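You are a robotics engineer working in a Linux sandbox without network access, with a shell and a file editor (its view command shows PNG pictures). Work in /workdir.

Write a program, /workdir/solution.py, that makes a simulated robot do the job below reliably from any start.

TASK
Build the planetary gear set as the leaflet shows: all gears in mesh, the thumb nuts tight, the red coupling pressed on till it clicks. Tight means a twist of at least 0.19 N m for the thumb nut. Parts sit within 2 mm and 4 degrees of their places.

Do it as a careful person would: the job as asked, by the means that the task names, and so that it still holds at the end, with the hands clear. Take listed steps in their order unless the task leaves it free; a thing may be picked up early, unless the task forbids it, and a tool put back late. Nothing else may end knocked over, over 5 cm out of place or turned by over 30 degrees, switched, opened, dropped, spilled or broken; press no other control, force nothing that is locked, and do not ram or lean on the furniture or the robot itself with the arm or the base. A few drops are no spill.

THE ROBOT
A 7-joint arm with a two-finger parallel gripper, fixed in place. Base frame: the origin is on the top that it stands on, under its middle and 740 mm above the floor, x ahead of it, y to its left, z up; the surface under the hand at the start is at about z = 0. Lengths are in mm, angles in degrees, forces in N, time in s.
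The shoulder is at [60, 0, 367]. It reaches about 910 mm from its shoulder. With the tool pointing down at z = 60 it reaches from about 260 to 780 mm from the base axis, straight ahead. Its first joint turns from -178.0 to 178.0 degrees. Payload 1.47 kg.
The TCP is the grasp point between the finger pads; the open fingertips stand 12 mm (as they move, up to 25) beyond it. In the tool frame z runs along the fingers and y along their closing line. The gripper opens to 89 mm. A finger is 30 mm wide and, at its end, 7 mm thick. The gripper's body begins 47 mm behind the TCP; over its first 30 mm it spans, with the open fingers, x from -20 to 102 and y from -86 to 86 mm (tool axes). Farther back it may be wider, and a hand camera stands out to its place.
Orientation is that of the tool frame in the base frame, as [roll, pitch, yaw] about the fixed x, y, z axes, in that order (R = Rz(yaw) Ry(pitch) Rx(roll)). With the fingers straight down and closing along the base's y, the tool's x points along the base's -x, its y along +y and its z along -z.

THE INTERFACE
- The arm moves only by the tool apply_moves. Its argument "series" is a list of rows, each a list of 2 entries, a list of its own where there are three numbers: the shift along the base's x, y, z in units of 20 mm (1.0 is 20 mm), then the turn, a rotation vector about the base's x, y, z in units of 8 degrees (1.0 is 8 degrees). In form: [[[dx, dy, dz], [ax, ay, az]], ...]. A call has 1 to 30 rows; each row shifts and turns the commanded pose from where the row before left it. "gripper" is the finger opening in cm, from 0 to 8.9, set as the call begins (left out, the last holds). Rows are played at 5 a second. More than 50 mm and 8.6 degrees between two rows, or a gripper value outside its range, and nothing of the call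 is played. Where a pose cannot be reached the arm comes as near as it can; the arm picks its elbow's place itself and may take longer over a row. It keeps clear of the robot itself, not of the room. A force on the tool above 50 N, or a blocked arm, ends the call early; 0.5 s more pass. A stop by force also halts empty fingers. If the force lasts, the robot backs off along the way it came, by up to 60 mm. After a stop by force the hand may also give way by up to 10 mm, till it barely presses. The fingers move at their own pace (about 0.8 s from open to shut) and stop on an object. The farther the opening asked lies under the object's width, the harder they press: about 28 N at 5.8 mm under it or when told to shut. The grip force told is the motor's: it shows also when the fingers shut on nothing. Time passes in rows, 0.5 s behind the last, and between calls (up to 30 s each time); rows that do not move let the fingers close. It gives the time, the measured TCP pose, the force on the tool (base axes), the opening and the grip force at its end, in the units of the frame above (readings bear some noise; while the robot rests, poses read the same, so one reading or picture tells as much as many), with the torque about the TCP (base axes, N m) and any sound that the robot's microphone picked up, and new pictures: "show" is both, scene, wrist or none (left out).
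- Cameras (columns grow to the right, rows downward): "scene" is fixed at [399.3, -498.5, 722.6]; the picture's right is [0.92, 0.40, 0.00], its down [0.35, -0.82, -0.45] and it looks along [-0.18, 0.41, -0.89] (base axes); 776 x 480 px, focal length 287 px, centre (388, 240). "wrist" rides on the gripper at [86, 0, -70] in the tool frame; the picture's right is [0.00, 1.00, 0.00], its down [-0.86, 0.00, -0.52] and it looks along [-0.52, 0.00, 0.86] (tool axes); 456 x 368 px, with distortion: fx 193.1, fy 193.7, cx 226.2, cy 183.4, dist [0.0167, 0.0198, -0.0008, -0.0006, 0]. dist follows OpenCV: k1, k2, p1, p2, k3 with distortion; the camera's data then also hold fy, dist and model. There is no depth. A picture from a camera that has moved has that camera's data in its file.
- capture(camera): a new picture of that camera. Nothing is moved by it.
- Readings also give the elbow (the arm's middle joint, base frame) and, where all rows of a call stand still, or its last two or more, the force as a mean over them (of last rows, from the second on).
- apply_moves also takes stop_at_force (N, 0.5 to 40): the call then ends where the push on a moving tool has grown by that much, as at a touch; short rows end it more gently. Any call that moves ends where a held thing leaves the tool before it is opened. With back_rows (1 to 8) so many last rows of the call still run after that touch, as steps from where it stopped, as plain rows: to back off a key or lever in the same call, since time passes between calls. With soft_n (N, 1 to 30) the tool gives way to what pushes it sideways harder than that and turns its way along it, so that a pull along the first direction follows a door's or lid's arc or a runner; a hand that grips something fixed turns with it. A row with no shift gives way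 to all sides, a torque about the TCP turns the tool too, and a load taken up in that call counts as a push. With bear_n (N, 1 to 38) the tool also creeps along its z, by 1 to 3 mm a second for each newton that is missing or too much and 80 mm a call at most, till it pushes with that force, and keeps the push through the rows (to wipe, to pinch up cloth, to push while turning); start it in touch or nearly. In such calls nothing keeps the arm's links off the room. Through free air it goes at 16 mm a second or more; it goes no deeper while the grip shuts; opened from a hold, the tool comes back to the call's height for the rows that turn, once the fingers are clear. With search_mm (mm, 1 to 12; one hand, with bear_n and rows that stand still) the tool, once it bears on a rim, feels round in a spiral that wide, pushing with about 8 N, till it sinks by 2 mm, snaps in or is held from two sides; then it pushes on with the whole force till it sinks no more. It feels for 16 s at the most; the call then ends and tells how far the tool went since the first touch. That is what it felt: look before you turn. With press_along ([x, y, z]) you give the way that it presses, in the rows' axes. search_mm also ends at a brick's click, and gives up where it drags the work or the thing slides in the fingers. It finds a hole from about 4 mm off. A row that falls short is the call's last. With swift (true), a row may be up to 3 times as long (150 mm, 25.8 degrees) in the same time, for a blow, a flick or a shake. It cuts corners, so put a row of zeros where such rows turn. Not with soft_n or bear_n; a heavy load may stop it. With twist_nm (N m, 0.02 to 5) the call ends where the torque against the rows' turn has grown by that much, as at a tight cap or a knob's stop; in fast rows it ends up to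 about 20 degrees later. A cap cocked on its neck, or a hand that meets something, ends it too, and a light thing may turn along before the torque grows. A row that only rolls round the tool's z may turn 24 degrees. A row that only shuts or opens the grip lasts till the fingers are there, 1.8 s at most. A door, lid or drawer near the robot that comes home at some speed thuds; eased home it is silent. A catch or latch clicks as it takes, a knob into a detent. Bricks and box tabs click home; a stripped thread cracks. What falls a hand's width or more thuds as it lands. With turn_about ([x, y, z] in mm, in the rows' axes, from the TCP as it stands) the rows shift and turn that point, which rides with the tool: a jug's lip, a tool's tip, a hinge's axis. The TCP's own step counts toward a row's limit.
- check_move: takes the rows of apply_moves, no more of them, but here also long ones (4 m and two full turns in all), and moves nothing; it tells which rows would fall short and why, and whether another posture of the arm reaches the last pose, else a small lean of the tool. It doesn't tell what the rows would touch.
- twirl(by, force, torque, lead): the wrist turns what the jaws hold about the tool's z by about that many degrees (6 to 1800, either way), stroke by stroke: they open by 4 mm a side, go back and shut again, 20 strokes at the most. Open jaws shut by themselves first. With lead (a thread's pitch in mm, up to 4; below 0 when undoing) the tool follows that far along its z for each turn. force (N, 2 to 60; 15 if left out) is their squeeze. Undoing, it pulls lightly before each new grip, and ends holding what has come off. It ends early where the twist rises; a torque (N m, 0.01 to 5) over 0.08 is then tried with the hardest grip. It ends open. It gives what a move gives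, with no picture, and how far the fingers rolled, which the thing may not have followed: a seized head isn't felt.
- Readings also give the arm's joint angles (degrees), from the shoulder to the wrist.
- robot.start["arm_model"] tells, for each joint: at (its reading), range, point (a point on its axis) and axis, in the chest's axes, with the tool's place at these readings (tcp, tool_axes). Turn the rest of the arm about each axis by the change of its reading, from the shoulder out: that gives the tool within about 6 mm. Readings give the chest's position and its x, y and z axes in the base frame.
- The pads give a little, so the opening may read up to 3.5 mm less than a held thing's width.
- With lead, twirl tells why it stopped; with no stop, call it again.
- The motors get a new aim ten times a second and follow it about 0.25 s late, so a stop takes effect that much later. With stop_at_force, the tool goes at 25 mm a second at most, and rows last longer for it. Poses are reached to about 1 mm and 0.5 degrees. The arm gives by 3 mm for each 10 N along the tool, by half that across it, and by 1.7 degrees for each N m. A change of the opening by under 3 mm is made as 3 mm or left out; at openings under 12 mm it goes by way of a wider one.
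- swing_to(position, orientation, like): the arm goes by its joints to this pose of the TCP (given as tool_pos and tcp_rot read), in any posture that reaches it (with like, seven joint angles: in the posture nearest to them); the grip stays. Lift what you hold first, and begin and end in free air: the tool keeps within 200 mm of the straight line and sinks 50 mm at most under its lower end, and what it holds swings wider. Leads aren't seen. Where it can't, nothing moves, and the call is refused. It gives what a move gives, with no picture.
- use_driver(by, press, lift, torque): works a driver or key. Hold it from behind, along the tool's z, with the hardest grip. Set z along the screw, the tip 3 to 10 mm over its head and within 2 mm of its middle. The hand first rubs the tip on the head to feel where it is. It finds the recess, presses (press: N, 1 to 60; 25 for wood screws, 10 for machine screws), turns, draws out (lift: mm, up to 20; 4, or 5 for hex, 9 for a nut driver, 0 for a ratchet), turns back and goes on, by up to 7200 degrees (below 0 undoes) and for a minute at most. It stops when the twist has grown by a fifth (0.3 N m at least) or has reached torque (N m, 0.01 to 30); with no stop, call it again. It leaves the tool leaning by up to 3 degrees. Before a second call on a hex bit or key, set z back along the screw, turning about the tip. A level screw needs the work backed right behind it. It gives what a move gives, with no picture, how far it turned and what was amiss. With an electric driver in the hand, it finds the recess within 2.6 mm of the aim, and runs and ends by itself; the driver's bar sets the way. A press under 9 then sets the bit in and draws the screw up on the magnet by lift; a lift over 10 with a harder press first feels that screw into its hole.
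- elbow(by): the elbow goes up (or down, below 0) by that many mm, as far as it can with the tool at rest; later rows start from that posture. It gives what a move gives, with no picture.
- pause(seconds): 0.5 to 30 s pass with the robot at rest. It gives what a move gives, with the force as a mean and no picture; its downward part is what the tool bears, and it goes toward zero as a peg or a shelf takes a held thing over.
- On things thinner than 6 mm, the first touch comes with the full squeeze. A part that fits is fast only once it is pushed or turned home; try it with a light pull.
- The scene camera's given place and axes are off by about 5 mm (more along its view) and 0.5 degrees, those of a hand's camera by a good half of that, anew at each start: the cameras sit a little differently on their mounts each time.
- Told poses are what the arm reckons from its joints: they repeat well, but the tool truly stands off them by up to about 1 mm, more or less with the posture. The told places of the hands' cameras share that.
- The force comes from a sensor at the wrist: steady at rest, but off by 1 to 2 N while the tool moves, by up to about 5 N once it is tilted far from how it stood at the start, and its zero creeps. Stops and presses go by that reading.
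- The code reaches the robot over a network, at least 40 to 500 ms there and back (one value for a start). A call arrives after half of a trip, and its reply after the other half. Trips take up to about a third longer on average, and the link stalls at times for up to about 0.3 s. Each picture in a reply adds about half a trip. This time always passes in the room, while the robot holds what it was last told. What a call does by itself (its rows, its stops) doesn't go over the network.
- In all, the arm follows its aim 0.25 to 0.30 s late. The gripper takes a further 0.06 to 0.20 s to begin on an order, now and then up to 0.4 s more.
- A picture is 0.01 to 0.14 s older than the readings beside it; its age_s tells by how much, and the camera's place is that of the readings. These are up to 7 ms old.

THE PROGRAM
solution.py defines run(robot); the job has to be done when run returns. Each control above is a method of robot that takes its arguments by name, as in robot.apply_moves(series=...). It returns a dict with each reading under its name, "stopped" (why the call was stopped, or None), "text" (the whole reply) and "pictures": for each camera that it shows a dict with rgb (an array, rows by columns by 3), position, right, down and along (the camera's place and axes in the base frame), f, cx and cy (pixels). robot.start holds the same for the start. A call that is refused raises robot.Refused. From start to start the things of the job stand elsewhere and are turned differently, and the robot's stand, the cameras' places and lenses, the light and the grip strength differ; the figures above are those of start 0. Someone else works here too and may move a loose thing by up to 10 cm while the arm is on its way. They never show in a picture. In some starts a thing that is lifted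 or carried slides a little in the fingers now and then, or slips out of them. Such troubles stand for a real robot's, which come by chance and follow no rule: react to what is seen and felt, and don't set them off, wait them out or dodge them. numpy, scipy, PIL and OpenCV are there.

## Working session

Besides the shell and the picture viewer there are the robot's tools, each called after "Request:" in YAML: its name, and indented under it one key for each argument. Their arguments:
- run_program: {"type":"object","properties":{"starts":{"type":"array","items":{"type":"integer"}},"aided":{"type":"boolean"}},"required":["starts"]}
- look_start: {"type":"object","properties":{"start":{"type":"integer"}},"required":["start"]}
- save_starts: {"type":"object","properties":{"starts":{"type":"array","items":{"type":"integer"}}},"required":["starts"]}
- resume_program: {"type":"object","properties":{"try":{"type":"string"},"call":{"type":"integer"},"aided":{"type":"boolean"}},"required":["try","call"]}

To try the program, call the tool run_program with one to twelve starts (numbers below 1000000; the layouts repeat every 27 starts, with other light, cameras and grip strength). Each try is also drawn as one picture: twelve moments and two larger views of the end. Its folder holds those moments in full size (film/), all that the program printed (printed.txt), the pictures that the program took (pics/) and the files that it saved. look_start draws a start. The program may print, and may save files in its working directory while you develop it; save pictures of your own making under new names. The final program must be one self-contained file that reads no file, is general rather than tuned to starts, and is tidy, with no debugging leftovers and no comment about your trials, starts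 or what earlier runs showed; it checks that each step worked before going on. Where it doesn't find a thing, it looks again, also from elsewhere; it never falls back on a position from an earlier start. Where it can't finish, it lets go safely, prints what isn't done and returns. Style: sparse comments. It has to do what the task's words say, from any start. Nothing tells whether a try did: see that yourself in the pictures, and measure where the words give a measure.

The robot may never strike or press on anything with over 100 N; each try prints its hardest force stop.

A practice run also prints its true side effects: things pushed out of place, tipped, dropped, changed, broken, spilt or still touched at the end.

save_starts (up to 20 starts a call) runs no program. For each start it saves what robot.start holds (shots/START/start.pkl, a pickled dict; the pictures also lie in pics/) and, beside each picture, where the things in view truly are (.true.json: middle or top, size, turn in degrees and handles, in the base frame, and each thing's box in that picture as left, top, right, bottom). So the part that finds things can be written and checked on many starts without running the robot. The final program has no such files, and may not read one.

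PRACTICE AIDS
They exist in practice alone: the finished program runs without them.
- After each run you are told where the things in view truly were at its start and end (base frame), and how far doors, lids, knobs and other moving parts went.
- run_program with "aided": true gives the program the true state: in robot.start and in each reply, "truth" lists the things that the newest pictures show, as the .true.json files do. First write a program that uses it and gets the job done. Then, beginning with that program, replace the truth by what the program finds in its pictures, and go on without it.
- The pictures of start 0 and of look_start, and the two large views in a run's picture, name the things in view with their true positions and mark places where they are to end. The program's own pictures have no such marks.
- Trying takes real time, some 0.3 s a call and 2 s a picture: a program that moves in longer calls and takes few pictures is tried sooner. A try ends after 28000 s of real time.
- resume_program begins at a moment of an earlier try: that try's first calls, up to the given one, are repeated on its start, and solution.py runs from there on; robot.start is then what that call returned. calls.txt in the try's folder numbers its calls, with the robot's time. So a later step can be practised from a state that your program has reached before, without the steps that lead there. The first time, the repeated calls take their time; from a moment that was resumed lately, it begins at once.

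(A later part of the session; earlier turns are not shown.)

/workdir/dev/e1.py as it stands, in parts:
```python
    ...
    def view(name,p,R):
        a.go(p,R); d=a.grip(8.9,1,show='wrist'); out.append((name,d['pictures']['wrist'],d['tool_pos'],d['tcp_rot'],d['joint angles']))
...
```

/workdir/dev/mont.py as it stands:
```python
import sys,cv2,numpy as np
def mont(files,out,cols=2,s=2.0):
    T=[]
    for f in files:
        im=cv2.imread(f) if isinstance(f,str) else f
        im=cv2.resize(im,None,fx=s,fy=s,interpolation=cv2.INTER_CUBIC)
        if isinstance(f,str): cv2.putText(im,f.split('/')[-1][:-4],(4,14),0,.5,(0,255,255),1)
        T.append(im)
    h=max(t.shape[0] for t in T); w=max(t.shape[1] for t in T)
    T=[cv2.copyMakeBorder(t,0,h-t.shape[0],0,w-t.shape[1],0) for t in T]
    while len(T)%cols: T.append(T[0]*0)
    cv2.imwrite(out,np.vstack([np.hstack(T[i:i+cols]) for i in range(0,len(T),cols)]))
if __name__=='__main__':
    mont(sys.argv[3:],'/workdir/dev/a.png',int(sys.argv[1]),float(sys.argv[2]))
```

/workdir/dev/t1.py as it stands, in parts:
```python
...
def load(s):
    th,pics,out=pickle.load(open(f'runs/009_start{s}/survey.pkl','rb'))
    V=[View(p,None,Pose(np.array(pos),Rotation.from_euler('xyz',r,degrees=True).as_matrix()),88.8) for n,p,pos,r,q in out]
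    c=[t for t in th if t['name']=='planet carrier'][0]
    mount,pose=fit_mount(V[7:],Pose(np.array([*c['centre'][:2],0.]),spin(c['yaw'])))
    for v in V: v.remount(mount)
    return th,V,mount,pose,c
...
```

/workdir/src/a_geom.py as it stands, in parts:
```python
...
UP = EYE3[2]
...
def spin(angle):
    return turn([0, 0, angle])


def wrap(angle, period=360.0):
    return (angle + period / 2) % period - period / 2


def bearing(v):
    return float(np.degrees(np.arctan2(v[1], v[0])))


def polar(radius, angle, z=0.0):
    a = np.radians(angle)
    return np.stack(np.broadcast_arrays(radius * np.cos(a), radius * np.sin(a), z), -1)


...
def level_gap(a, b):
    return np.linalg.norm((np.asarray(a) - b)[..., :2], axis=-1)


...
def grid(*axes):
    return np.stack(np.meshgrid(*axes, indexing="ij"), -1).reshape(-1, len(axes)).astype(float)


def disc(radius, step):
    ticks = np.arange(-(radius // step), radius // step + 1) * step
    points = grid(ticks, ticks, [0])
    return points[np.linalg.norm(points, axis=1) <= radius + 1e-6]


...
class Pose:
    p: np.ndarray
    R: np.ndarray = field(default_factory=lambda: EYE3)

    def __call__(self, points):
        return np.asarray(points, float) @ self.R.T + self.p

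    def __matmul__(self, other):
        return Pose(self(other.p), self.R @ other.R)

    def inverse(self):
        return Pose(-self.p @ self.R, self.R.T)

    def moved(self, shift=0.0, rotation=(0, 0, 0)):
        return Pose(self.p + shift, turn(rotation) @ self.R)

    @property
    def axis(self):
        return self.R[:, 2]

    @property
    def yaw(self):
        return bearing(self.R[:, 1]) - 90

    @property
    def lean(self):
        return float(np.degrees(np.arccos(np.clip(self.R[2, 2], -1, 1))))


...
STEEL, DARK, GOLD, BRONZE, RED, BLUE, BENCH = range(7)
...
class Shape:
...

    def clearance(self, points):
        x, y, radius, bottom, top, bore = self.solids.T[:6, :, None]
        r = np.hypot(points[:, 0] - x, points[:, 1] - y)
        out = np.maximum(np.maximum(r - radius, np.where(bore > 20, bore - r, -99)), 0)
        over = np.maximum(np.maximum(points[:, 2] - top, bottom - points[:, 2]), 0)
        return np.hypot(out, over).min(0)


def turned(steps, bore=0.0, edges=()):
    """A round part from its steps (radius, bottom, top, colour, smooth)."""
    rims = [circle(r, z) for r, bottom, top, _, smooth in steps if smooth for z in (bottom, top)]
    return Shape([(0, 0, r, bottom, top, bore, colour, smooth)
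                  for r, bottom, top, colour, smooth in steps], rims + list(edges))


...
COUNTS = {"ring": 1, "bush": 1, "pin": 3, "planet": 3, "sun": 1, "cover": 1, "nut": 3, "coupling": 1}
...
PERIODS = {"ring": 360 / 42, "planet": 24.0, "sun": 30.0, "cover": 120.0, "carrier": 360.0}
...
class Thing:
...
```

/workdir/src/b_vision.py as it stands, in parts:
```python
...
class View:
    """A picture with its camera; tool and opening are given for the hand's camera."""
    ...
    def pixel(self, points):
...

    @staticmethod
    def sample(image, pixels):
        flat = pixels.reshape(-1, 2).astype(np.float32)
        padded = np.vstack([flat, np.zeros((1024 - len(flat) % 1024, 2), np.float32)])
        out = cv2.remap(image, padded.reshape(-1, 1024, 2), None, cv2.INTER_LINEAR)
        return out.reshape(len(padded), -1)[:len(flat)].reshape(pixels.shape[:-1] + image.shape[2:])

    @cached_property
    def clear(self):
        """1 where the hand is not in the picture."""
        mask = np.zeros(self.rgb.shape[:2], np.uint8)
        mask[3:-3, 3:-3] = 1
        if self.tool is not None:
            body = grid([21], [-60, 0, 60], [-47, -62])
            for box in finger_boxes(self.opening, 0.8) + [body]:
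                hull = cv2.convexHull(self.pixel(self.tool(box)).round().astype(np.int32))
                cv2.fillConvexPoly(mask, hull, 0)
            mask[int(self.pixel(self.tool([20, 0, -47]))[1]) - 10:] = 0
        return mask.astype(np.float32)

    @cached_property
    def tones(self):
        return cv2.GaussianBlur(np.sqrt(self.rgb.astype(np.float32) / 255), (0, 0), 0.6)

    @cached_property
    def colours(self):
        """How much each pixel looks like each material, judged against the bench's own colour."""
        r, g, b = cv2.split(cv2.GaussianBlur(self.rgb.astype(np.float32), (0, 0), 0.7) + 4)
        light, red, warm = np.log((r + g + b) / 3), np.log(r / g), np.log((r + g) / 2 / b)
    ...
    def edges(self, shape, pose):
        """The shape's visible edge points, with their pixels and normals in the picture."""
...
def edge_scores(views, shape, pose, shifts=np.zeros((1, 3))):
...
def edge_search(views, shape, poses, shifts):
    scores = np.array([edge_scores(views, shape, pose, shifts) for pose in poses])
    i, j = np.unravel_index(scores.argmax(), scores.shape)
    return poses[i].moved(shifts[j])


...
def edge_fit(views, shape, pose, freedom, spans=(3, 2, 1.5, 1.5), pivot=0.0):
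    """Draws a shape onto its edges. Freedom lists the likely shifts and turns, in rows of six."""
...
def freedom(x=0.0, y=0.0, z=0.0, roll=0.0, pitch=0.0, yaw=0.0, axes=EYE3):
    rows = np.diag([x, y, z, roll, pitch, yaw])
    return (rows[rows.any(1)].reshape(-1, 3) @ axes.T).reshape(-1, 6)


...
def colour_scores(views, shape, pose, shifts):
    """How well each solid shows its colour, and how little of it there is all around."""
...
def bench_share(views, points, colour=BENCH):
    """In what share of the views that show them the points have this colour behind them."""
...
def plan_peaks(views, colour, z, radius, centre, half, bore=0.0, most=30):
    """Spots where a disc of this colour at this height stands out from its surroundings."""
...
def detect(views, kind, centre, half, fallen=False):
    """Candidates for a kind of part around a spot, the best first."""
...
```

Request:
resume_program:
  try: "runs/011_start18"
  call: 67
  aided: true

```text
start 18: the program ran to its end; ended at 371 s after 201 calls; force stops 2, the hardest at 50 N; side effects: none; picture: runs/012_start18/film.png
truly, at the start (base frame, mm): planet carrier middle [503.0, -112.0, 32.0], turned -102.0 degrees; ring gear middle [315.0, -205.0, 7.0], turned 0.0 degrees; planet pin middle [526.0, 12.0, 25.0], turned -14.0 degrees; planet gear middle [628.0, -307.0, 12.0], turned 160.0 degrees; planet pin middle [435.0, 18.0, 25.0], turned 49.0 degrees; planet gear middle [431.0, -253.0, 12.0], turned -154.0 degrees; planet pin middle [640.0, -133.0, 25.0], turned -33.0 degrees; planet gear middle [637.0, -207.0, 12.0], turned 70.0 degrees; bronze bush middle [414.0, -314.0, 7.0], turned -54.0 degrees; sun gear middle [769.0, 65.0, 35.0], turned 168.0 degrees; carrier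 cover middle [329.0, -70.0, 9.0], turned 4.0 degrees; thumb nut middle [659.0, 3.0, 12.0], turned 152.0 degrees; thumb nut middle [704.0, -204.0, 12.0], turned 122.0 degrees; thumb nut middle [759.0, -269.0, 12.0], turned 23.0 degrees; drive coupling middle [196.0, -269.0, 13.0], turned 149.0 degrees
truly, at the end (base frame, mm): planet carrier middle [503.0, -112.0, 32.0], turned -102.0 degrees; ring gear middle [503.0, -112.0, 29.0], turned 57.0 degrees; planet pin middle [537.0, -119.0, 30.0], turned -116.0 degrees; planet gear middle [537.0, -119.0, 34.0], turned 85.0 degrees; planet pin middle [493.0, -80.0, 30.0], turned 67.0 degrees; planet pin middle [481.0, -137.0, 30.0], turned -63.0 degrees; planet gear middle [481.0, -137.0, 34.0], turned 61.0 degrees; carrier cover middle [504.0, -112.0, 57.0], turned 18.0 degrees; thumb nut middle [659.0, 3.0, 12.0], turned 152.0 degrees; thumb nut middle [704.0, -204.0, 12.0], turned 122.0 degrees; thumb nut middle [759.0, -269.0, 12.0], turned 23.0 degrees; drive coupling middle [504.0, -111.0, 83.0], turned -162.0 degrees; leaflet middle [462.0, 171.0, 133.0], turned -7.0 degrees
ar: 1, the hardest at 50 N']
   [ 0.08 -0.37 76.35] [-2.9  0.5  5.3] [-0.03  0.06  0.01] ['stops so far: 1, the hardest at 50 N']
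   [ 0.18 -0.37 75.95] [-3.6  0.8  6.5] [-0.04  0.04  0.01] ['stops so far: 1, the hardest at 50 N']
   [ 0.33  0.02 75.35] [-3.5  0.   8.9] [-0.04  0.08  0.01] ['stops so far: 1, the hardest at 50 N']
   [ 0.27  0.   75.05] [-3.5  0.5 10.3] [-0.01  0.03  0.02] ['stops so far: 1, the hardest at 50 N']
   [ 0.29 -0.05 74.95] [-3.5  0.6 10.9] [-0.01  0.05  0.02] ['stops so far: 1, the hardest at 50 N']
   [ 0.09 -0.05 74.65] [-4.5  0.7 12.6] [0.   0.04 0.02] ['stops so far: 1, the hardest at 50 N']
   [ 0.19 -0.15 74.25] [-5.2  1.1 15.1] [-0.02  0.11  0.02] ['stops so far: 1, the hardest at 50 N']
   [ 0.39 -0.15 73.85] [-5.4  1.2 15.7] [-0.03  0.13  0.02] ['stops so far: 1, the hardest at 50 N']
   [ 0.67 -0.52 73.15] [-5.9  0.3 18.1] [0.07 0.04 0.02] ['stops so far: 1, the hardest at 50 N']
   [ 0.63 -0.46 72.95] [-7.2  0.  19.9] [-0.03  0.09  0.  ] ['stops so far: 1, the hardest at 50 N']
   [ 0.21  0.07 69.15] [-2.7 -0.8 12.2] [-0.1  -0.01  0.01] ['stops so far: 1, the hardest at 50 N']
   [ 0.41  0.07 69.15] [-5.1 -0.5 14.6] [-0.07 -0.01  0.01] ['stops so far: 1, the hardest at 50 N']
   [ 0.36  0.05 69.15] [-3.6 -1.  15.9] [-0.07 -0.01  0.01] ['stops so far: 1, the hardest at 50 N']
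   [ 0.36  0.05 69.05] [-4.5 -0.7 18.3] [-0.07  0.01  0.  ] ['stops so far: 1, the hardest at 50 N']
   [ 0.37  0.   68.95] [-5.3 -0.4 20.7] [-0.06  0.03  0.01] ['stops so far: 1, the hardest at 50 N']
   [ 0.77 -0.1  65.75] [-3.3 -0.4 17.4] [-0.06  0.02 -0.02] ['stops so far: 1, the hardest at 50 N']
   [ 0.87 -0.2  65.65] [-4.5 -0.1 18.3] [-0.08  0.    0.01] ['stops so far: 1, the hardest at 50 N']
   [ 0.96 -0.22 65.65] [-4.3 -0.4 21.7] [-0.06 -0.03  0.01] ['stops so far: 1, the hardest at 50 N']
   [ 0.96 -0.22 65.55] [-5.3  0.1 24.2] [-0.08  0.    0.01] ['stops so far: 1, the hardest at 50 N']
   [ 1.01 -0.24 65.55] [-5.3 -0.9 25.2] [-0.1   0.02  0.01] ['stops so far: 1, the hardest at 50 N']
   [ 0.54  0.08 63.15] [-1.2  0.3  1.3] [ 0.03 -0.03  0.  ] ['stops so far: 2, the hardest at 50 N', 'stopped in row 1: the force on the tool passed its limit at 50 N (the readings are from after the stop); the commanded pose is now the measured one']
   [ 0.74 -0.02 63.15] [-1.4  0.2  2.4] [ 0.04 -0.02  0.01] ['stops so far: 2, the hardest at 50 N']
   truth [([505.0, -112.0, 83.0], 1, [69.0, 96.0])]
   truth [([504.0, -111.0, 83.0], 1, [69.0, 96.0])]
```

```bash
cd /workdir; cut -c1-200 runs/012*/printed.txt | head -42
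```

```text
ring [0.4  0.12 0.  ] 5.78262464793778 [0.68]
  inhand [-0.19 -0.2  34.29] [-0.04 -0.55  0.  ] [0.58]
12 bush foot [-0.19 -0.17  0.11] [-0.3  0.4  0.2]
  inhand [ 0.06 -0.25 52.57] [-0.04 -0.16 -0.  ] [0.48]
29 pin foot [ 0.88 -0.44 -0.37] [-0.9  0.5  2.7]
  inhand [ 0.14 -0.25 52.51] [-0.12 -0.38 -0.  ] [0.53]
46 pin foot [-0.06 -0.05  7.79] [ 0.1  0.  -0.1]
  inhand [-0.48 -0.49 52.85] [-0.05  0.01 -0.  ] [0.42]
63 pin foot [-0.07  0.04  0.05] [-0.6  0.2  0.5]
  inhand [-0.26 -0.45 40.29] [-0.16 -0.04  0.59] [0.42]
80 planet foot [ 0.61 -0.7  -0.49] [-1.3  0.6  3.5]
  inhand [-0.05 -0.34 40.15] [-0.23 -0.07  0.7 ] [0.45]
97 planet foot [-0.05 -0.25 -0.45] [-1.5  0.6  3.4]
  inhand [-0.53 -0.54 40.47] [-0.08 -0.1  -0.2 ] [0.44]
114 planet foot [ 1.69 -0.09 11.93] [ 1.9 -0.5 -0.9]
planet [ 0.07 -0.15  0.  ] 13.221314071615865 [0.52]
planet [0.49 0.14 0.  ] 17.52525758453247 [0.56]
planet [0.06 0.19 0.  ] 12.59073548759413 [0.63]
planet yaw errors [0.76 5.07 0.13]
sun yaws [-11.86  12.76 -11.07]
  inhand [ 0.51 -0.11 69.84] [-0.25 -0.13 -0.62] [0.48]
134 sun foot [ 0.61 -0.25  0.06] [-0.8 -0.7  2.8]
   truth [([536.0, -119.0, 34.0], 0, [22.0, 46.0]), ([492.0, -80.0, 34.0], 0, [22.0, 46.0]), ([481.0, -137.0, 34.0], 0, [22.0, 46.0])]
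   truth [([503.0, -112.0, 47.0], 0, [13.0, 82.0])]
  inhand [-0.84 -0.37 32.38] [ 0.05 -0.34  0.14] [0.65]
153 cover foot [ 0.45 -0.41 -0.78] [-1.1  0.8  0.1]
   truth [([503.0, -112.0, 57.0], 0, [48.0, 66.0])]
before coupling 156
  inhand [-0.18  0.05 27.35] [0.14 0.78 0.  ] [0.73]
171 coupling foot [-0.07 -0.48 11.25] [-0.4  0.2 -1.8]
   [-0.27 -0.58 77.55] [-0.4  0.3 -1.6] [-0.06 -0.06  0.01] ['stops so far: 1, the hardest at 50 N']
   [-0.08  0.27 76.65] [-1.1 -1.   0.2] [-0.05 -0.01  0.01] ['stops so far: 1, the hardest at 50 N']
   [-0.07  0.32 76.55] [-2.1 -0.1  2.5] [-0.03 -0.04  0.01] ['stops so far: 1, the hardest at 50 N']
   [ 0.18 -0.17 76.35] [-3.2  1.1  4.9] [-0.04  0.04  0.01] ['stops so far: 1, the hardest at 50 N']
   [ 0.08 -0.37 76.35] [-2.9  0.5  5.3] [-0.03  0.06  0.01] ['stops so far: 1, the hardest at 50 N']
   [ 0.18 -0.37 75.95] [-3.6  0.8  6.5] [-0.04  0.04  0.01] ['stops so far: 1, the hardest at 50 N']
   [ 0.33  0.02 75.35] [-3.5  0.   8.9] [-0.04  0.08  0.01] ['stops so far: 1, the hardest at 50 N']
   [ 0.27  0.   75.05] [-3.5  0.5 10.3] [-0.01  0.03  0.02] ['stops so far: 1, the hardest at 50 N']
   [ 0.29 -0.05 74.95] [-3.5  0.6 10.9] [-0.01  0.05  0.02] ['stops so far: 1, the hardest at 50 N']
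   [ 0.09 -0.05 74.65] [-4.5  0.7 12.6] [0.   0.04 0.02] ['stops so far: 1, the hardest at 50 N']
   [ 0.19 -0.15 74.25] [-5.2  1.1 15.1] [-0.02  0.11  0.02] ['stops so far: 1, the hardest at 50 N']
   [ 0.39 -0.15 73.85] [-5.4  1.2 15.7] [-0.03  0.13  0.02] ['stops so far: 1, the hardest at 50 N']
```

```bash
cd /workdir; python3 - <<'E'
import pickle,numpy as np
L=pickle.load(open('runs/012_start18/log.pkl','rb'))
known='stopped text clock tool_pos tcp_rot wrist_force moment opening grip_force elbow pictures truth'.split()+['joint angles','chest position','chest axes','mean force','joints allow a turn about the tool\'s z of','stops so far']
for i,(n,k,d) in enumerate(L):
    ex=[l[:100] for l in d['text'].split('\n') if l.split(':')[0] not in known and 'changed by as much' not in l]
    if ex and i>150: print(i,ex)
for i in range(168,202):
    n,k,d=L[i]; print(i,d['tool_pos'],d['tcp_rot'],d['wrist_force'],d['opening'],d['grip_force'],round(k['series'][0][0][2]*20,1))
print(L[199][2]['text'])
E
ls runs/012_start18/pics | tail -8; python3 dev/mont.py 2 1.5 $(ls runs/012_start18/pics/*.png | tail -4)
```

```text
186 ['heard: snap']
196 ['stopped in row 1: the force on the tool passed its limit at 50 N (the readings are from after the st']
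168 [503.7, -111.2, 119.5] [179.9, 0.0, -14.1] [-0.3, 0.3, -0.6] 28.0 27.1 -0.2
169 [503.7, -111.1, 119.6] [179.9, 0.0, -14.1] [-0.3, 0.4, -0.3] 28.0 27.6 -0.2
170 [502.7, -111.6, 119.5] [179.9, 0.0, -14.1] [-0.4, 0.2, -0.5] 28.0 28.3 -0.3
171 [503.1, -111.8, 105.6] [179.9, 0.0, -14.1] [-0.4, 0.2, -1.8] 28.0 27.8 -2.8
172 [502.9, -111.9, 104.9] [179.9, 0.0, -14.1] [-0.4, 0.3, -1.6] 28.0 27.9 -1.0
173 [503.1, -111.0, 104.0] [179.8, 0.0, -14.1] [-1.1, -1.0, 0.2] 28.0 28.0 -1.0
174 [503.1, -111.0, 103.9] [179.9, 0.0, -14.1] [-2.1, -0.1, 2.5] 28.0 28.0 -1.0
175 [503.4, -111.5, 103.7] [179.9, 0.1, -14.1] [-3.2, 1.1, 4.9] 28.0 27.9 -1.0
176 [503.3, -111.7, 103.7] [179.9, 0.1, -14.1] [-2.9, 0.5, 5.3] 28.0 27.8 -1.0
177 [503.4, -111.7, 103.3] [179.9, 0.1, -14.1] [-3.6, 0.8, 6.5] 28.0 28.2 -1.0
178 [503.5, -111.3, 102.7] [179.9, 0.0, -14.2] [-3.5, 0.0, 8.9] 28.0 28.0 -1.0
179 [503.4, -111.3, 102.4] [179.9, -0.1, -14.2] [-3.5, 0.5, 10.3] 28.0 28.0 -1.0
180 [503.4, -111.4, 102.3] [-180.0, -0.1, -14.2] [-3.5, 0.6, 10.9] 28.0 28.2 -1.0
181 [503.2, -111.4, 102.0] [-180.0, -0.1, -14.2] [-4.5, 0.7, 12.6] 28.0 28.7 -1.0
182 [503.3, -111.5, 101.6] [-180.0, -0.1, -14.2] [-5.2, 1.1, 15.1] 28.0 27.8 -1.0
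183 [503.5, -111.5, 101.2] [-180.0, -0.1, -14.2] [-5.4, 1.2, 15.7] 28.0 27.6 -1.0
184 [503.7, -112.0, 100.5] [-179.7, -0.2, -14.4] [-5.9, 0.3, 18.1] 28.0 27.8 -1.2
185 [503.7, -112.0, 100.3] [-179.6, -0.1, -14.4] [-7.2, 0.0, 19.9] 28.0 27.8 -1.2
186 [503.2, -111.4, 96.5] [-179.7, -0.3, -14.3] [-2.7, -0.8, 12.2] 28.0 28.4 -1.2
187 [503.4, -111.4, 96.5] [-179.7, -0.3, -14.3] [-5.1, -0.5, 14.6] 28.0 28.4 -1.2
188 [503.3, -111.4, 96.5] [-179.7, -0.4, -14.3] [-3.6, -1.0, 15.9] 28.0 27.3 -1.2
189 [503.3, -111.4, 96.4] [-179.7, -0.4, -14.3] [-4.5, -0.7, 18.3] 28.0 27.7 -1.2
190 [503.3, -111.5, 96.3] [-179.6, -0.4, -14.3] [-5.3, -0.4, 20.7] 28.0 27.6 -1.2
191 [503.7, -111.6, 93.1] [-179.6, -0.4, -14.4] [-3.3, -0.4, 17.4] 28.0 28.1 -1.2
192 [503.8, -111.7, 93.0] [-179.6, -0.4, -14.4] [-4.5, -0.1, 18.3] 28.0 28.0 -1.2
193 [503.8, -111.7, 93.0] [-179.6, -0.6, -14.4] [-4.3, -0.4, 21.7] 28.0 27.6 -1.2
194 [503.8, -111.7, 92.9] [-179.6, -0.6, -14.4] [-5.3, 0.1, 24.2] 28.0 27.6 -1.2
195 [503.8, -111.7, 92.9] [-179.6, -0.7, -14.5] [-5.3, -0.9, 25.2] 28.0 28.1 -1.2
196 [503.4, -111.3, 90.5] [-179.8, -0.6, -14.5] [-1.2, 0.3, 1.3] 28.0 28.8 -1.2
197 [503.6, -111.4, 90.5] [-179.8, -0.6, -14.5] [-1.4, 0.2, 2.4] 28.0 27.7 -1.2
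198 [503.6, -111.4, 90.5] [-179.8, -0.6, -14.5] [-1.4, 0.2, 2.5] 28.0 27.8 0
199 [503.5, -111.4, 89.1] [-179.8, -0.6, -14.5] [-0.3, 0.1, 0.0] 33.6 0.1 0
200 [502.4, -111.4, 178.9] [-179.8, -0.6, -14.6] [-0.7, 0.2, -0.3] 33.6 0.0 30.0
201 [502.9, -111.4, 178.8] [-179.8, -0.6, -14.5] [0.0, 0.2, -0.2] 33.6 0.0 0
clock: 368.7
tool_pos: [503.5, -111.4, 89.1]
tcp_rot: [-179.8, -0.6, -14.5]
wrist_force: [-0.3, 0.1, 0.0]
mean force: [-0.72, 0.08, 0.78]
moment: [-0.03, -0.05, 0.0]
opening: 33.6
grip_force: 0.1
joint angles: [13.9, 26.7, -25.9, 130.6, 26.3, 26.8, -18.7]
elbow: [234.1, 19.9, 606.9]
joints allow a turn about the tool's z of: [220.0, -220.0]
chest position: [-0.1, 0.1, 367.0]
chest axes: [[1.0, 0.0, 0.0], [0.0, 1.0, 0.0], [0.0, 0.0, 1.0]]
stops so far: 2, the hardest at 50 N
266_wrist.json
266_wrist.png
273_wrist.json
273_wrist.png
307_wrist.json
307_wrist.png
310_wrist.json
310_wrist.png
```

View /workdir/dev/a.png

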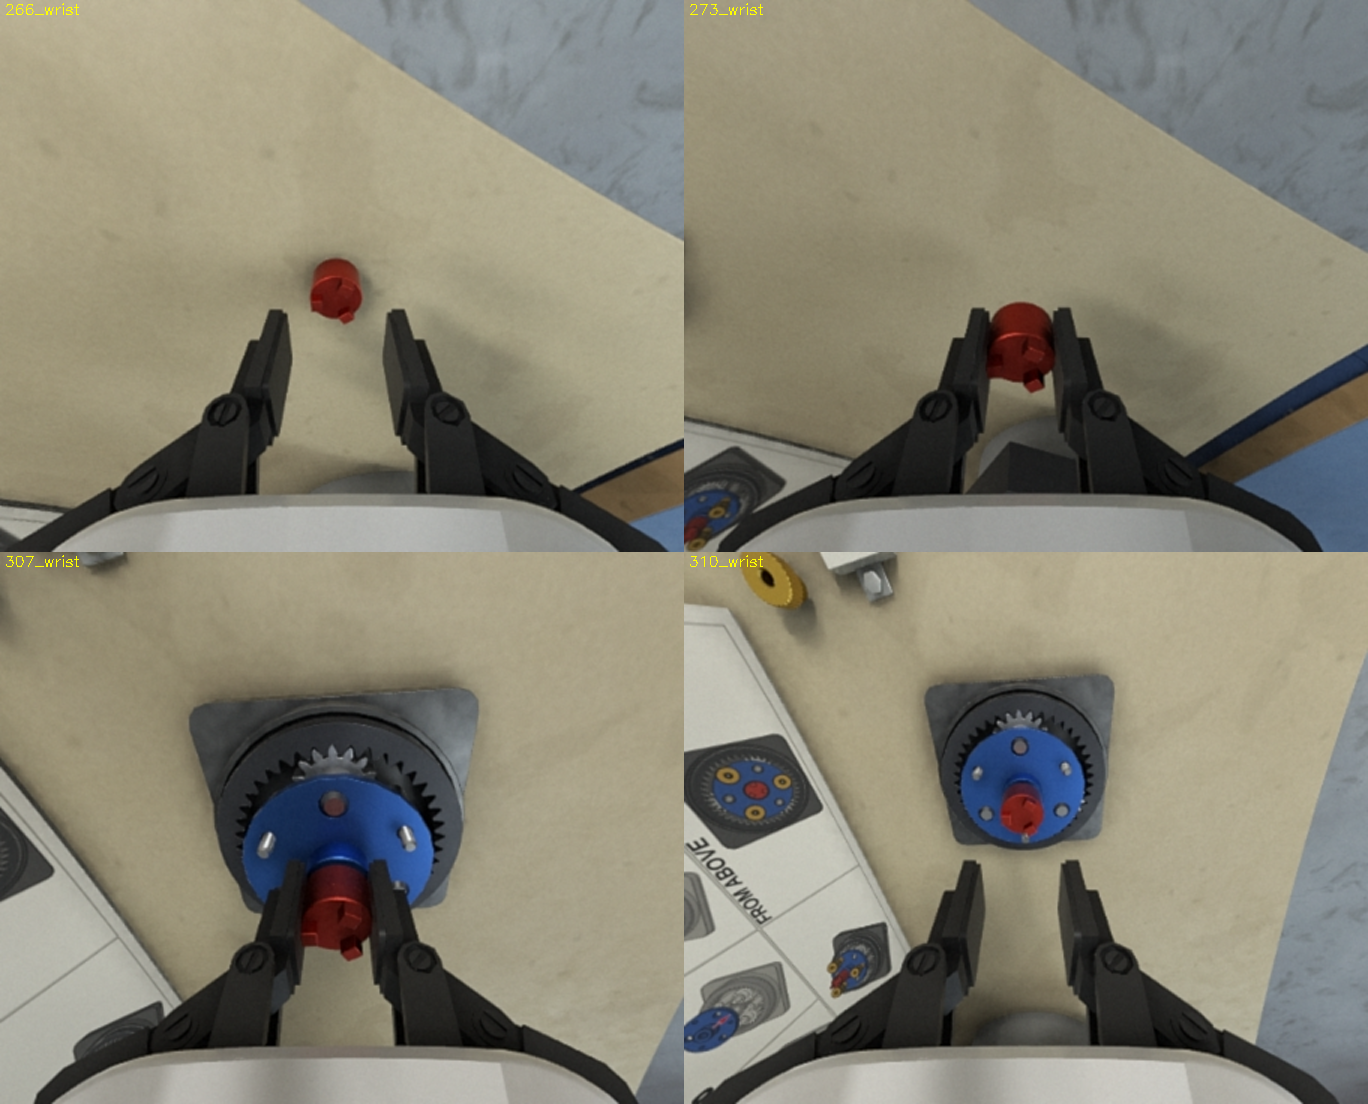

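```bash
cd /workdir
python3 - <<'E'
import pickle,json,numpy as np,glob
exec(open('src/a_geom.py').read())
NM={'ring gear':'ring','planet pin':'pin','planet gear':'planet','bronze bush':'bush','sun gear':'sun','carrier cover':'cover','thumb nut':'nut','drive coupling':'coupling','planet carrier':'carrier','leaflet':'leaflet'}
names=set()
for s in range(27):
    T=json.load(open(f'shots/{s}/pics/000_scene.true.json'))['things']+json.load(open(f'shots/{s}/pics/000_wrist.true.json'))['things']
    names|={t['name'] for t in T}
    c=np.array([t for t in T if t['name']=='planet carrier'][0]['centre'])
    L=[t for t in T if t['name']=='leaflet']
    if not L: print(s,'no leaflet'); continue
    L=L[0]; lc=np.array(L['centre']); u=polar(1,L['yaw']); n=np.array([-u[1],u[0],0]); n*=np.sign(n@(c-lc))
    az=bearing(c-(60,0,0))
    out=[]
    for t in T:
        if t['name'] in NM and t['name']!='leaflet':
            d=np.array(t['centre'])-lc
            if abs(d@u)<260: out.append((round(d@n-96.5),NM[t['name']],round(wrap(bearing(np.array(t['centre'])-(60,0,0))-bearing(-n)))))
    print(s,L['size'],'rel yaw',round(wrap(L['yaw']-az,180)),'car',round((c-lc)@n-96.5),'base',round((np.array([60,0,0])-lc)@n-96.5),'along',round(abs((np.array([60,0,0])-lc)@u)),sorted(set(out))[:2])
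print(names)
E
```

```text
0 [420.0, 193.0, 265.0] rel yaw -2 car 199 base 214 along 520 [(43, 'nut', -73), (49, 'planet', -77)]
1 no leaflet
2 [420.0, 193.0, 265.0] rel yaw 3 car 239 base 263 along 360 [(56, 'pin', 59), (58, 'planet', 47)]
3 [420.0, 193.0, 265.0] rel yaw -1 car 238 base 232 along 510 [(44, 'pin', 63), (97, 'planet', 75)]
4 [420.0, 193.0, 265.0] rel yaw 2 car 227 base 239 along 420 [(79, 'planet', 70), (83, 'cover', 76)]
5 [420.0, 193.0, 265.0] rel yaw -13 car 146 base 243 along 423 [(100, 'coupling', -64), (100, 'cover', -49)]
6 no leaflet
7 no leaflet
8 [420.0, 193.0, 265.0] rel yaw 1 car 213 base 218 along 354 [(81, 'sun', 70), (115, 'pin', 61)]
9 [420.0, 193.0, 265.0] rel yaw 22 car 241 base 427 along 387 [(98, 'pin', 55), (100, 'nut', 51)]
10 [420.0, 193.0, 265.0] rel yaw 0 car 221 base 225 along 442 [(36, 'nut', -73), (62, 'coupling', -64)]
11 [420.0, 193.0, 265.0] rel yaw -12 car 196 base 276 along 430 [(78, 'bush', -72), (192, 'planet', -82)]
12 no leaflet
13 [420.0, 193.0, 265.0] rel yaw -16 car 191 base 306 along 445 [(-17, 'pin', -65), (62, 'pin', -60)]
14 no leaflet
15 [420.0, 193.0, 265.0] rel yaw 17 car 170 base 303 along 435 [(37, 'pin', 39), (42, 'planet', 51)]
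16 no leaflet
17 no leaflet
18 no leaflet
19 [420.0, 193.0, 265.0] rel yaw -12 car 299 base 207 along 418 [(67, 'nut', 66), (68, 'planet', 58)]
20 no leaflet
21 [420.0, 193.0, 265.0] rel yaw -8 car 224 base 166 along 429 [(44, 'nut', 55), (56, 'sun', 74)]
22 [420.0, 193.0, 265.0] rel yaw 2 car 306 base 326 along 502 [(81, 'nut', 57), (158, 'coupling', 73)]
23 no leaflet
24 [420.0, 193.0, 265.0] rel yaw -8 car 189 base 121 along 516 [(71, 'nut', 83), (77, 'pin', 85)]
25 no leaflet
26 [420.0, 193.0, 265.0] rel yaw -14 car 214 base 323 along 367 [(54, 'pin', -61), (67, 'planet', -65)]
{'sun gear', 'ring gear', 'thumb nut', 'planet pin', 'bronze bush', 'planet carrier', 'planet gear', 'carrier cover', 'drive coupling', 'leaflet'}
```

```bash
cd /workdir
cat > dev/t2.py <<'E'
import pickle,time,sys,json
exec(open('src/a_geom.py').read()+open('src/b_vision.py').read())
np.set_printoptions(precision=2,suppress=True,linewidth=150)
for s in range(29):
    st=pickle.load(open(f'shots/{s}/start.pkl','rb'))
    T=json.load(open(f'shots/{s}/pics/000_scene.true.json'))['things']
    c=[np.array(t['centre']) for t in T if t['name']=='planet carrier']
    tool=Pose(np.array(st['tool_pos']),Rotation.from_euler('xyz',st['tcp_rot'],degrees=True).as_matrix())
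    V=[View(st['pictures']['scene'])]
    t0=time.time()
    spots=plan_peaks(V,DARK,14,72,(400,0),700,0,12)
    out=[]
    for p in spots:
        r=level_gap(p,(60,0,0))
        ring=bench_share(V,p+polar(115,np.arange(0,360,10.)))[0].mean()
        dark=bench_share(V,p+disc(65,8)+UP*14,DARK)[0].mean()
        out.append((round(dark*ring,2),round(dark,2),round(ring,2),round(r),round(level_gap(p,c[0])) if c else None))
    print(s,[tuple(map(float,o)) for o in sorted(out,reverse=True)[:2]],st['tool_pos'])
E
python3 dev/t2.py
```

```text
0 [(0.98, 0.99, 1.0, 463.0, 8.0), (0.48, 0.92, 0.53, 81.0, 466.0)] [438.2, 4.0, 335.4]
1 [(0.4, 0.93, 0.43, 256.0, 642.0), (0.38, 0.73, 0.52, 890.0, 434.0)] [498.8, -190.8, 261.5]
2 [(0.93, 0.96, 0.97, 467.0, 6.0), (0.42, 0.45, 0.93, 641.0, 186.0)] [460.5, -47.2, 335.3]
3 [(0.81, 0.92, 0.88, 440.0, 28.0), (0.42, 0.43, 0.98, 653.0, 237.0)] [459.3, -61.9, 326.6]
4 [(0.93, 0.96, 0.97, 417.0, 8.0), (0.56, 0.97, 0.58, 113.0, 393.0)] [415.5, -257.6, 302.9]
5 [(0.55, 0.91, 0.6, 285.0, 463.0), (0.41, 0.67, 0.61, 308.0, 646.0)] [460.0, 52.2, 272.2]
6 [(0.36, 0.55, 0.65, 221.0, 606.0), (0.27, 0.37, 0.73, 448.0, 633.0)] [469.9, 252.8, 271.1]
7 [(0.86, 0.95, 0.91, 440.0, 26.0), (0.4, 0.41, 1.0, 775.0, 332.0)] [515.2, 19.9, 323.3]
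8 [(0.93, 0.94, 1.0, 435.0, 28.0), (0.68, 0.97, 0.71, 427.0, 9.0)] [395.6, 111.5, 256.6]
9 [(0.8, 0.83, 0.96, 485.0, 39.0), (0.67, 0.83, 0.81, 496.0, 16.0)] [238.9, -399.2, 245.8]
10 [(0.41, 0.67, 0.62, 266.0, 344.0), (0.37, 0.95, 0.39, 259.0, 581.0)] [222.8, 372.7, 241.2]
11 [(0.93, 0.96, 0.97, 374.0, 9.0), (0.7, 0.92, 0.76, 372.0, 40.0)] [308.5, 251.2, 315.3]
12 [(0.83, 0.83, 1.0, 503.0, 3.0), (0.58, 0.97, 0.6, 125.0, 476.0)] [462.2, 18.1, 267.3]
13 [(0.87, 0.95, 0.92, 425.0, 4.0), (0.47, 0.94, 0.5, 290.0, 473.0)] [433.8, 311.6, 296.6]
14 [(0.83, 0.91, 0.91, 403.0, 19.0), (0.69, 0.92, 0.75, 400.0, 26.0)] [470.9, 43.8, 311.8]
15 [(0.57, 0.92, 0.61, 546.0, 850.0), (0.57, 0.8, 0.71, 414.0, 767.0)] [458.4, -63.4, 287.8]
16 [(0.87, 0.9, 0.96, 487.0, 31.0), (0.56, 0.98, 0.57, 115.0, 419.0)] [456.3, 277.3, 267.5]
17 [(0.66, 0.96, 0.69, 462.0, 41.0), (0.55, 0.92, 0.6, 466.0, 34.0)] [293.3, 209.4, 247.0]
18 [(0.97, 0.97, 1.0, 450.0, 9.0), (0.3, 0.47, 0.64, 145.0, 338.0)] [283.7, -250.6, 334.7]
19 [(0.89, 0.94, 0.95, 423.0, 5.0), (0.42, 0.96, 0.43, 125.0, 432.0)] [390.3, -23.0, 351.1]
20 [(0.92, 0.92, 1.0, 440.0, 24.0), (0.73, 0.93, 0.78, 450.0, 27.0)] [398.9, 109.4, 349.5]
21 [(0.8, 0.95, 0.85, 445.0, 30.0), (0.57, 0.97, 0.59, 130.0, 440.0)] [454.1, -90.1, 317.5]
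22 [(0.49, 0.66, 0.74, 680.0, 351.0), (0.38, 0.98, 0.39, 56.0, 468.0)] [460.6, -45.5, 270.5]
23 [(0.72, 0.94, 0.76, 440.0, 22.0), (0.59, 0.96, 0.61, 126.0, 442.0)] [453.8, 280.9, 319.1]
24 [(0.71, 0.79, 0.9, 485.0, 0.0), (0.49, 0.96, 0.5, 27.0, 474.0)] [196.5, -437.2, 297.7]
25 [(0.93, 0.96, 0.98, 460.0, 9.0), (0.47, 0.47, 1.0, 642.0, 209.0)] [306.8, 352.0, 335.0]
26 [(0.93, 0.94, 1.0, 449.0, 11.0), (0.77, 0.95, 0.81, 443.0, 29.0)] [441.7, 294.4, 298.3]
27 [(0.92, 0.92, 1.0, 471.0, 15.0), (0.3, 0.91, 0.33, 34.0, 427.0)] [193.2, -418.8, 241.1]
28 [(0.91, 0.95, 0.96, 478.0, 29.0), (0.71, 0.91, 0.78, 475.0, 17.0)] [404.9, 276.5, 266.4]
```

```bash
cd /workdir; cat > dev/t2.py <<'E'
import pickle,time,sys,json
exec(open('src/a_geom.py').read()+open('src/b_vision.py').read())
np.set_printoptions(precision=2,suppress=True,linewidth=150)
def carrier_spots(view):
    ticks=np.arange(-800,800,8.)
    points=grid(ticks,ticks,[10]); pix=view.pixel(points)
    r=np.hypot(*np.meshgrid(*[np.arange(-128,129,8.)]*2))
    plan=lambda image,k: cv2.filter2D(view.sample(image,pix).reshape(200,200),-1,k/k.sum()).ravel()
    inner,outer=r<68,(r>100)&(r<128)
    seen=plan(view.clear,inner)
    score=plan(view.colours[DARK],inner)/np.maximum(seen,.7)*plan(view.colours[BENCH],outer)/np.maximum(plan(view.clear,outer),.6)
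    R=level_gap(points,(60,0,0))
    score*=(R>250)&(R<720)
    out=[]
    for _ in range(2):
        k=score.argmax(); out.append((score[k],points[k])); score=score*(level_gap(points,points[k])>120)
    return out
for s in range(29):
    st=pickle.load(open(f'shots/{s}/start.pkl','rb'))
    T=json.load(open(f'shots/{s}/pics/000_scene.true.json'))['things']
    c=[np.array(t['centre']) for t in T if t['name']=='planet carrier'][0]
    tool=Pose(np.array(st['tool_pos']),Rotation.from_euler('xyz',st['tcp_rot'],degrees=True).as_matrix())
    V=[View(st['pictures']['scene']),View(st['pictures']['wrist'],None,tool,88.8)]
    print(s,*['%.2f/%d'%(sc,level_gap(p,c)) for v in V for sc,p in carrier_spots(v)],'daz',round(wrap(bearing(c-(60,0,0))-bearing(tool.p-(60,0,0)))))
E
python3 dev/t2.py
```

```text
0 0.98/5 0.28/266 0.25/9 0.15/312 daz -43
1 0.55/665 0.26/727 0.91/6 0.13/117 daz 26
2 0.95/7 0.40/188 0.75/9 0.34/188 daz 2
3 0.91/16 0.48/299 0.82/10 0.32/234 daz 3
4 0.93/5 0.43/524 0.63/23 0.46/234 daz 43
5 0.55/462 0.46/828 0.96/4 0.20/237 daz 7
6 0.39/436 0.33/637 0.88/8 0.43/227 daz -40
7 0.95/12 0.41/338 0.96/7 0.24/317 daz -7
8 0.96/9 0.32/408 0.96/5 0.36/276 daz -14
9 0.87/23 0.38/253 0.43/10 0.28/234 daz 4
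10 0.53/618 0.52/580 0.73/16 0.47/241 daz -24
11 0.94/12 0.51/434 0.42/26 0.16/198 daz -33
12 0.78/6 0.38/690 0.73/14 0.28/190 daz 18
13 0.93/14 0.60/480 0.74/13 0.12/391 daz -27
14 0.92/10 0.40/331 0.92/4 0.34/191 daz -10
15 0.62/938 0.57/845 0.91/8 0.40/208 daz -8
16 0.90/14 0.42/206 0.91/3 0.36/201 daz -22
17 0.83/12 0.41/223 0.48/57 0.37/223 daz -43
18 0.97/10 0.30/213 0.95/7 0.28/213 daz 34
19 0.92/7 0.40/227 0.66/9 0.40/220 daz 11
20 0.93/5 0.51/363 0.96/3 0.37/184 daz -12
21 0.91/13 0.52/431 0.44/13 0.36/213 daz 17
22 0.46/347 0.13/389 0.75/5 0.30/190 daz 4
23 0.90/9 0.47/295 0.88/15 0.42/232 daz -36
24 0.75/8 0.30/484 0.50/16 0.29/163 daz 25
25 0.94/10 0.45/215 0.92/14 0.23/332 daz -39
26 0.96/7 0.51/402 0.82/15 0.22/371 daz -27
27 0.93/16 0.28/639 0.92/5 0.34/267 daz 30
28 0.94/16 0.52/430 0.73/21 0.13/101 daz -36
```

```bash
cd /workdir; python3 - <<'E'
s=open('src/a_geom.py').read()
a=s.index('    def clearance(self, points):'); b=s.index('def turned(')
s=s[:a]+'''    @cached_property
    def skin(self):
        """Points spread over the surface."""
        points = [self.edges[:, :3]]
        for x, y, radius, bottom, top, bore in self.solids[:, :6]:
            inner = bore if bore > 20 else 0
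            rounds = [(radius, z) for z in np.linspace(bottom, top, int((top - bottom) / 4) + 2)]
            rounds += [(r, z) for r in np.arange(inner, radius, 6) for z in (bottom, top)]
            points += [polar(r, np.linspace(0, 360, int(np.clip(r * 3, 1, 90)), endpoint=False), z) + (x, y, 0)
                       for r, z in rounds]
        return np.vstack(points)


'''+s[b:]
s+='''
    @property
    def skin(self):
        return self.pose(self.shape.skin)
'''
open('src/a_geom.py','w').write(s)
s=open('src/b_vision.py').read()
s+='''

def spun(pose, angles):
    return [pose @ Pose(np.zeros(3), spin(angle)) for angle in angles]


def refit(views, thing, reach=1.5):
    """Draws a resting part onto its edges."""
    shape, pose, period = thing.shape, thing.pose, PERIODS.get(thing.kind)
    poses = spun(pose, np.arange(0, period, min(period / 8, 4))) if period else [pose]
    lying = 20 < pose.lean < 160
    if lying:
        poses = [Pose(thing.middle + spin(a) @ (p.p - thing.middle), spin(a) @ p.R)
                 for p in poses[::2] for a in (-10, -5, 0, 5, 10)]
    pose = edge_search(views, shape, poses, disc(reach, max(reach / 5, 0.75)))
    pose = edge_fit(views, shape, pose, freedom(1.5, 1.5, yaw=3 if lying or period else 0),
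                    (2, 1.5, 1.5), min(shape.height / 2, 25))
    return Thing(thing.kind, pose, float(edge_scores(views, shape, pose)[0]))


def appraise(views, thing):
    """Refines a candidate and rates it by both its colours and its edges."""
    near = sorted((view for view in views if view.sample(view.clear, view.pixel(thing.middle)) > 0.5),
                  key=lambda view: np.linalg.norm(view.eye - thing.middle))[:4]
    fitted = refit(near, thing, 2.5)
    fitted.score += float(colour_scores(views, thing.shape, fitted.pose, np.zeros((1, 3)))[0])
    return fitted


def carrier_spot(view):
    """The likeliest place of a large dark thing with bench around it, and its rating."""
    ticks, reach = np.arange(-800, 800, 8.0), np.arange(-128, 129, 8.0)
    points, r = grid(ticks, ticks, [10]), np.hypot(*np.meshgrid(reach, reach))
    pixels = view.pixel(points)

    def share(colour, zone, least):
        mean = lambda image: cv2.filter2D(view.sample(image, pixels).reshape(len(ticks), -1), -1, zone / zone.sum())
        return (mean(view.colours[colour]) / np.maximum(mean(view.clear), least)).ravel()

    scores = share(DARK, r < 68, 0.7) * share(BENCH, (r > 100) & (r < 128), 0.6)
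    scores *= abs(np.hypot(*points[:, :2].T) - 540) < 240
    return float(scores.max()), points[scores.argmax()] * (1, 1, 0)
'''
open('src/b_vision.py','w').write(s)
E
cat > dev/t3.py <<'E'
import sys; sys.argv=sys.argv
exec(open('dev/t1.py').read().split("if __name__")[0])
for s in map(int,sys.argv[1:]):
    t0=time.time(); th,V,mount,pose,c=load(s)
    print(s)
    for kind in COUNTS:
      for fallen in (False,True):
        F=detect(V[:7],kind,np.array([500*pose.p[0]/np.hypot(*pose.p[:2]),500*pose.p[1]/np.hypot(*pose.p[:2])]),480,fallen)
        F=[f for f in F if level_gap(f.middle,pose.p)>75]
        A=sorted([(appraise(V[:7],f),f.score) for f in F[:COUNTS[kind]+4]],key=lambda a:-a[0].score)
        st=''
        for f,c0 in A[:COUNTS[kind]+2-fallen]:
            d,n=min((level_gap(f.middle,np.array(t['centre'])),NM[t['name']]) for t in th)
            st+=' %.2f/%s'%(f.score,('%.0f'%d if n==kind and d<10 else 'X'+(n if d<20 else ''))+('@%d'%f.pose.lean if fallen else ''))
        print('  ',kind if not fallen else '|',st,end='\n' if fallen else '')
    print(round(time.time()-t0,1))
E
(python3 dev/t3.py 0 2 5 > /tmp/a.txt &  python3 dev/t3.py 14 20 22 > /tmp/b.txt; wait); cat /tmp/a.txt /tmp/b.txt
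```

```text
0
   ring  1.36/1   | 
   bush  1.49/2 0.54/X 0.41/X   |  1.23/2@89 0.59/X@70
   pin  1.25/1 1.16/2 1.14/2 0.72/X 0.70/X   |  0.98/X@97 0.96/X@97 0.90/X@97 0.82/X@97
   planet  1.54/0 1.52/0 1.40/1 0.73/Xsun 0.67/X   |  1.23/1@180 1.11/3@180 1.01/2@179 0.88/X@89
   sun  1.19/1 0.76/X 0.72/X   |  0.82/X@104 0.81/X@104
   cover  1.44/2   |  1.39/9@179
   nut  1.56/1 1.54/1 1.53/2 0.51/X 0.45/X   |  1.33/4@180 1.02/2@89 1.00/2@89 0.53/X@89
   coupling  1.42/1   |  1.07/3@89
27.7
2
   ring  1.47/0 0.45/X   | 
   bush  1.51/1 0.43/X 0.35/X   |  1.20/2@70 0.54/X@70
   pin  1.17/1 1.10/1 1.09/1 0.74/Xplanet 0.69/X   |  0.95/X@97 0.95/X@97 0.94/X@97 0.93/X@97
   planet  1.57/1 1.41/1 1.20/3 0.72/X 0.68/Xsun   |  1.09/4@180 1.00/10@180 0.97/10@179 0.73/X@89
   sun  1.02/5 0.81/X 0.75/X   |  0.92/5@104 0.79/X@104
   cover  1.59/1   |  1.32/8@180
   nut  1.55/0 1.53/1 1.44/1 0.45/X 0.42/X   |  1.18/5@180 1.10/1@89 1.01/3@89 0.55/X@68
   coupling  1.41/1 0.87/X   |  1.10/1@89 0.87/X@89
23.4
5
   ring  1.33/1   | 
   bush  1.35/2 0.47/X 0.39/X   |  1.15/4@70 0.48/X@89
   pin  1.23/1 1.20/1 0.90/3 0.82/Xsun 0.72/Xplanet   |  0.99/X@97 0.98/X@97 0.95/X@97 0.94/X@97
   planet  1.52/1 1.51/0 1.44/0 0.74/Xsun 0.69/X   |  1.13/2@179 1.10/4@179 1.04/5@179 0.92/X@89
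   sun  1.11/0 0.76/X 0.72/X   |  0.87/X@104 0.78/X@104
   cover  1.51/2 0.39/X   |  1.36/10@179
   nut  1.53/1 1.48/0 1.44/0 0.42/X 0.41/X   |  1.22/5@180 1.15/5@180 1.02/1@89 0.54/X@89
   coupling  1.42/1 0.57/X 0.48/X   |  1.10/3@89 0.65/X@89
31.2
14
   ring  1.52/1   | 
   bush  1.57/0 0.51/X 0.45/X   |  1.22/2@70 0.61/X@70
   pin  1.15/1 1.13/2 0.96/2 0.69/X 0.68/Xplanet   |  0.93/X@97 0.91/X@97 0.91/X@97 0.90/X@97
   planet  1.56/0 1.49/1 1.17/3 0.76/X 0.75/Xsun   |  1.21/1@179 1.05/X@89 1.04/5@179 0.90/Xsun@89
   sun  1.02/2 0.79/X 0.72/X   |  0.91/X@104 0.83/7@104
   cover  1.59/0   |  1.27/7@179
   nut  1.51/1 1.51/1 1.30/1 0.53/X 0.50/X   |  1.28/6@68 1.27/7@68 1.07/8@68 0.95/3@68
   coupling  1.39/1 0.56/X 0.43/X   |  1.06/1@89 0.51/X@89
24.4
20
   ring  1.47/3   | 
   bush  1.39/2 0.59/X 0.46/X   |  1.13/4@70 0.69/X@70
   pin  1.15/2 1.06/2 0.72/X 0.71/Xplanet 0.65/X   |  0.96/X@97 0.91/X@97 0.89/X@97 0.88/X@97
   planet  1.49/2 1.41/2 1.39/2 0.89/Xsun 0.70/X   |  1.17/9@89 1.10/7@179 1.03/2@179 0.94/Xsun@89
   sun  1.19/1 0.79/X 0.67/X   |  0.81/X@104 0.79/X@104
   cover  1.56/3   |  1.34/8@179
   nut  1.58/2 1.57/2 1.37/3 0.53/X 0.48/X   |  1.11/1@89 1.07/2@89 1.04/3@89 0.71/X@68
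   coupling  1.46/2   |  1.05/2@89
24.5
22
   ring  1.41/1   | 
   bush  1.41/1 0.46/X 0.41/X   |  1.18/3@70 0.49/X@70
   pin  1.29/2 1.17/1 0.74/X 0.72/Xplanet 0.72/Xplanet   |  1.12/2@97 0.93/X@97 0.93/X@97 0.93/X@97
   planet  1.46/1 1.39/0 1.17/1 0.79/Xsun 0.70/X   |  1.09/1@180 1.08/2@180 0.96/Xplanet@89 0.92/Xsun@89
   sun  1.18/1 0.77/X 0.71/X   |  0.84/X@104 0.82/X@104
   cover  1.54/1   |  1.30/6@180
   nut  1.54/1 1.43/1 1.38/1 0.49/X 0.40/X   |  1.24/8@68 1.17/6@68 1.09/2@89 0.54/X@89
   coupling  1.31/1 0.52/X   |  1.08/2@89 0.42/X@89
26.4
```

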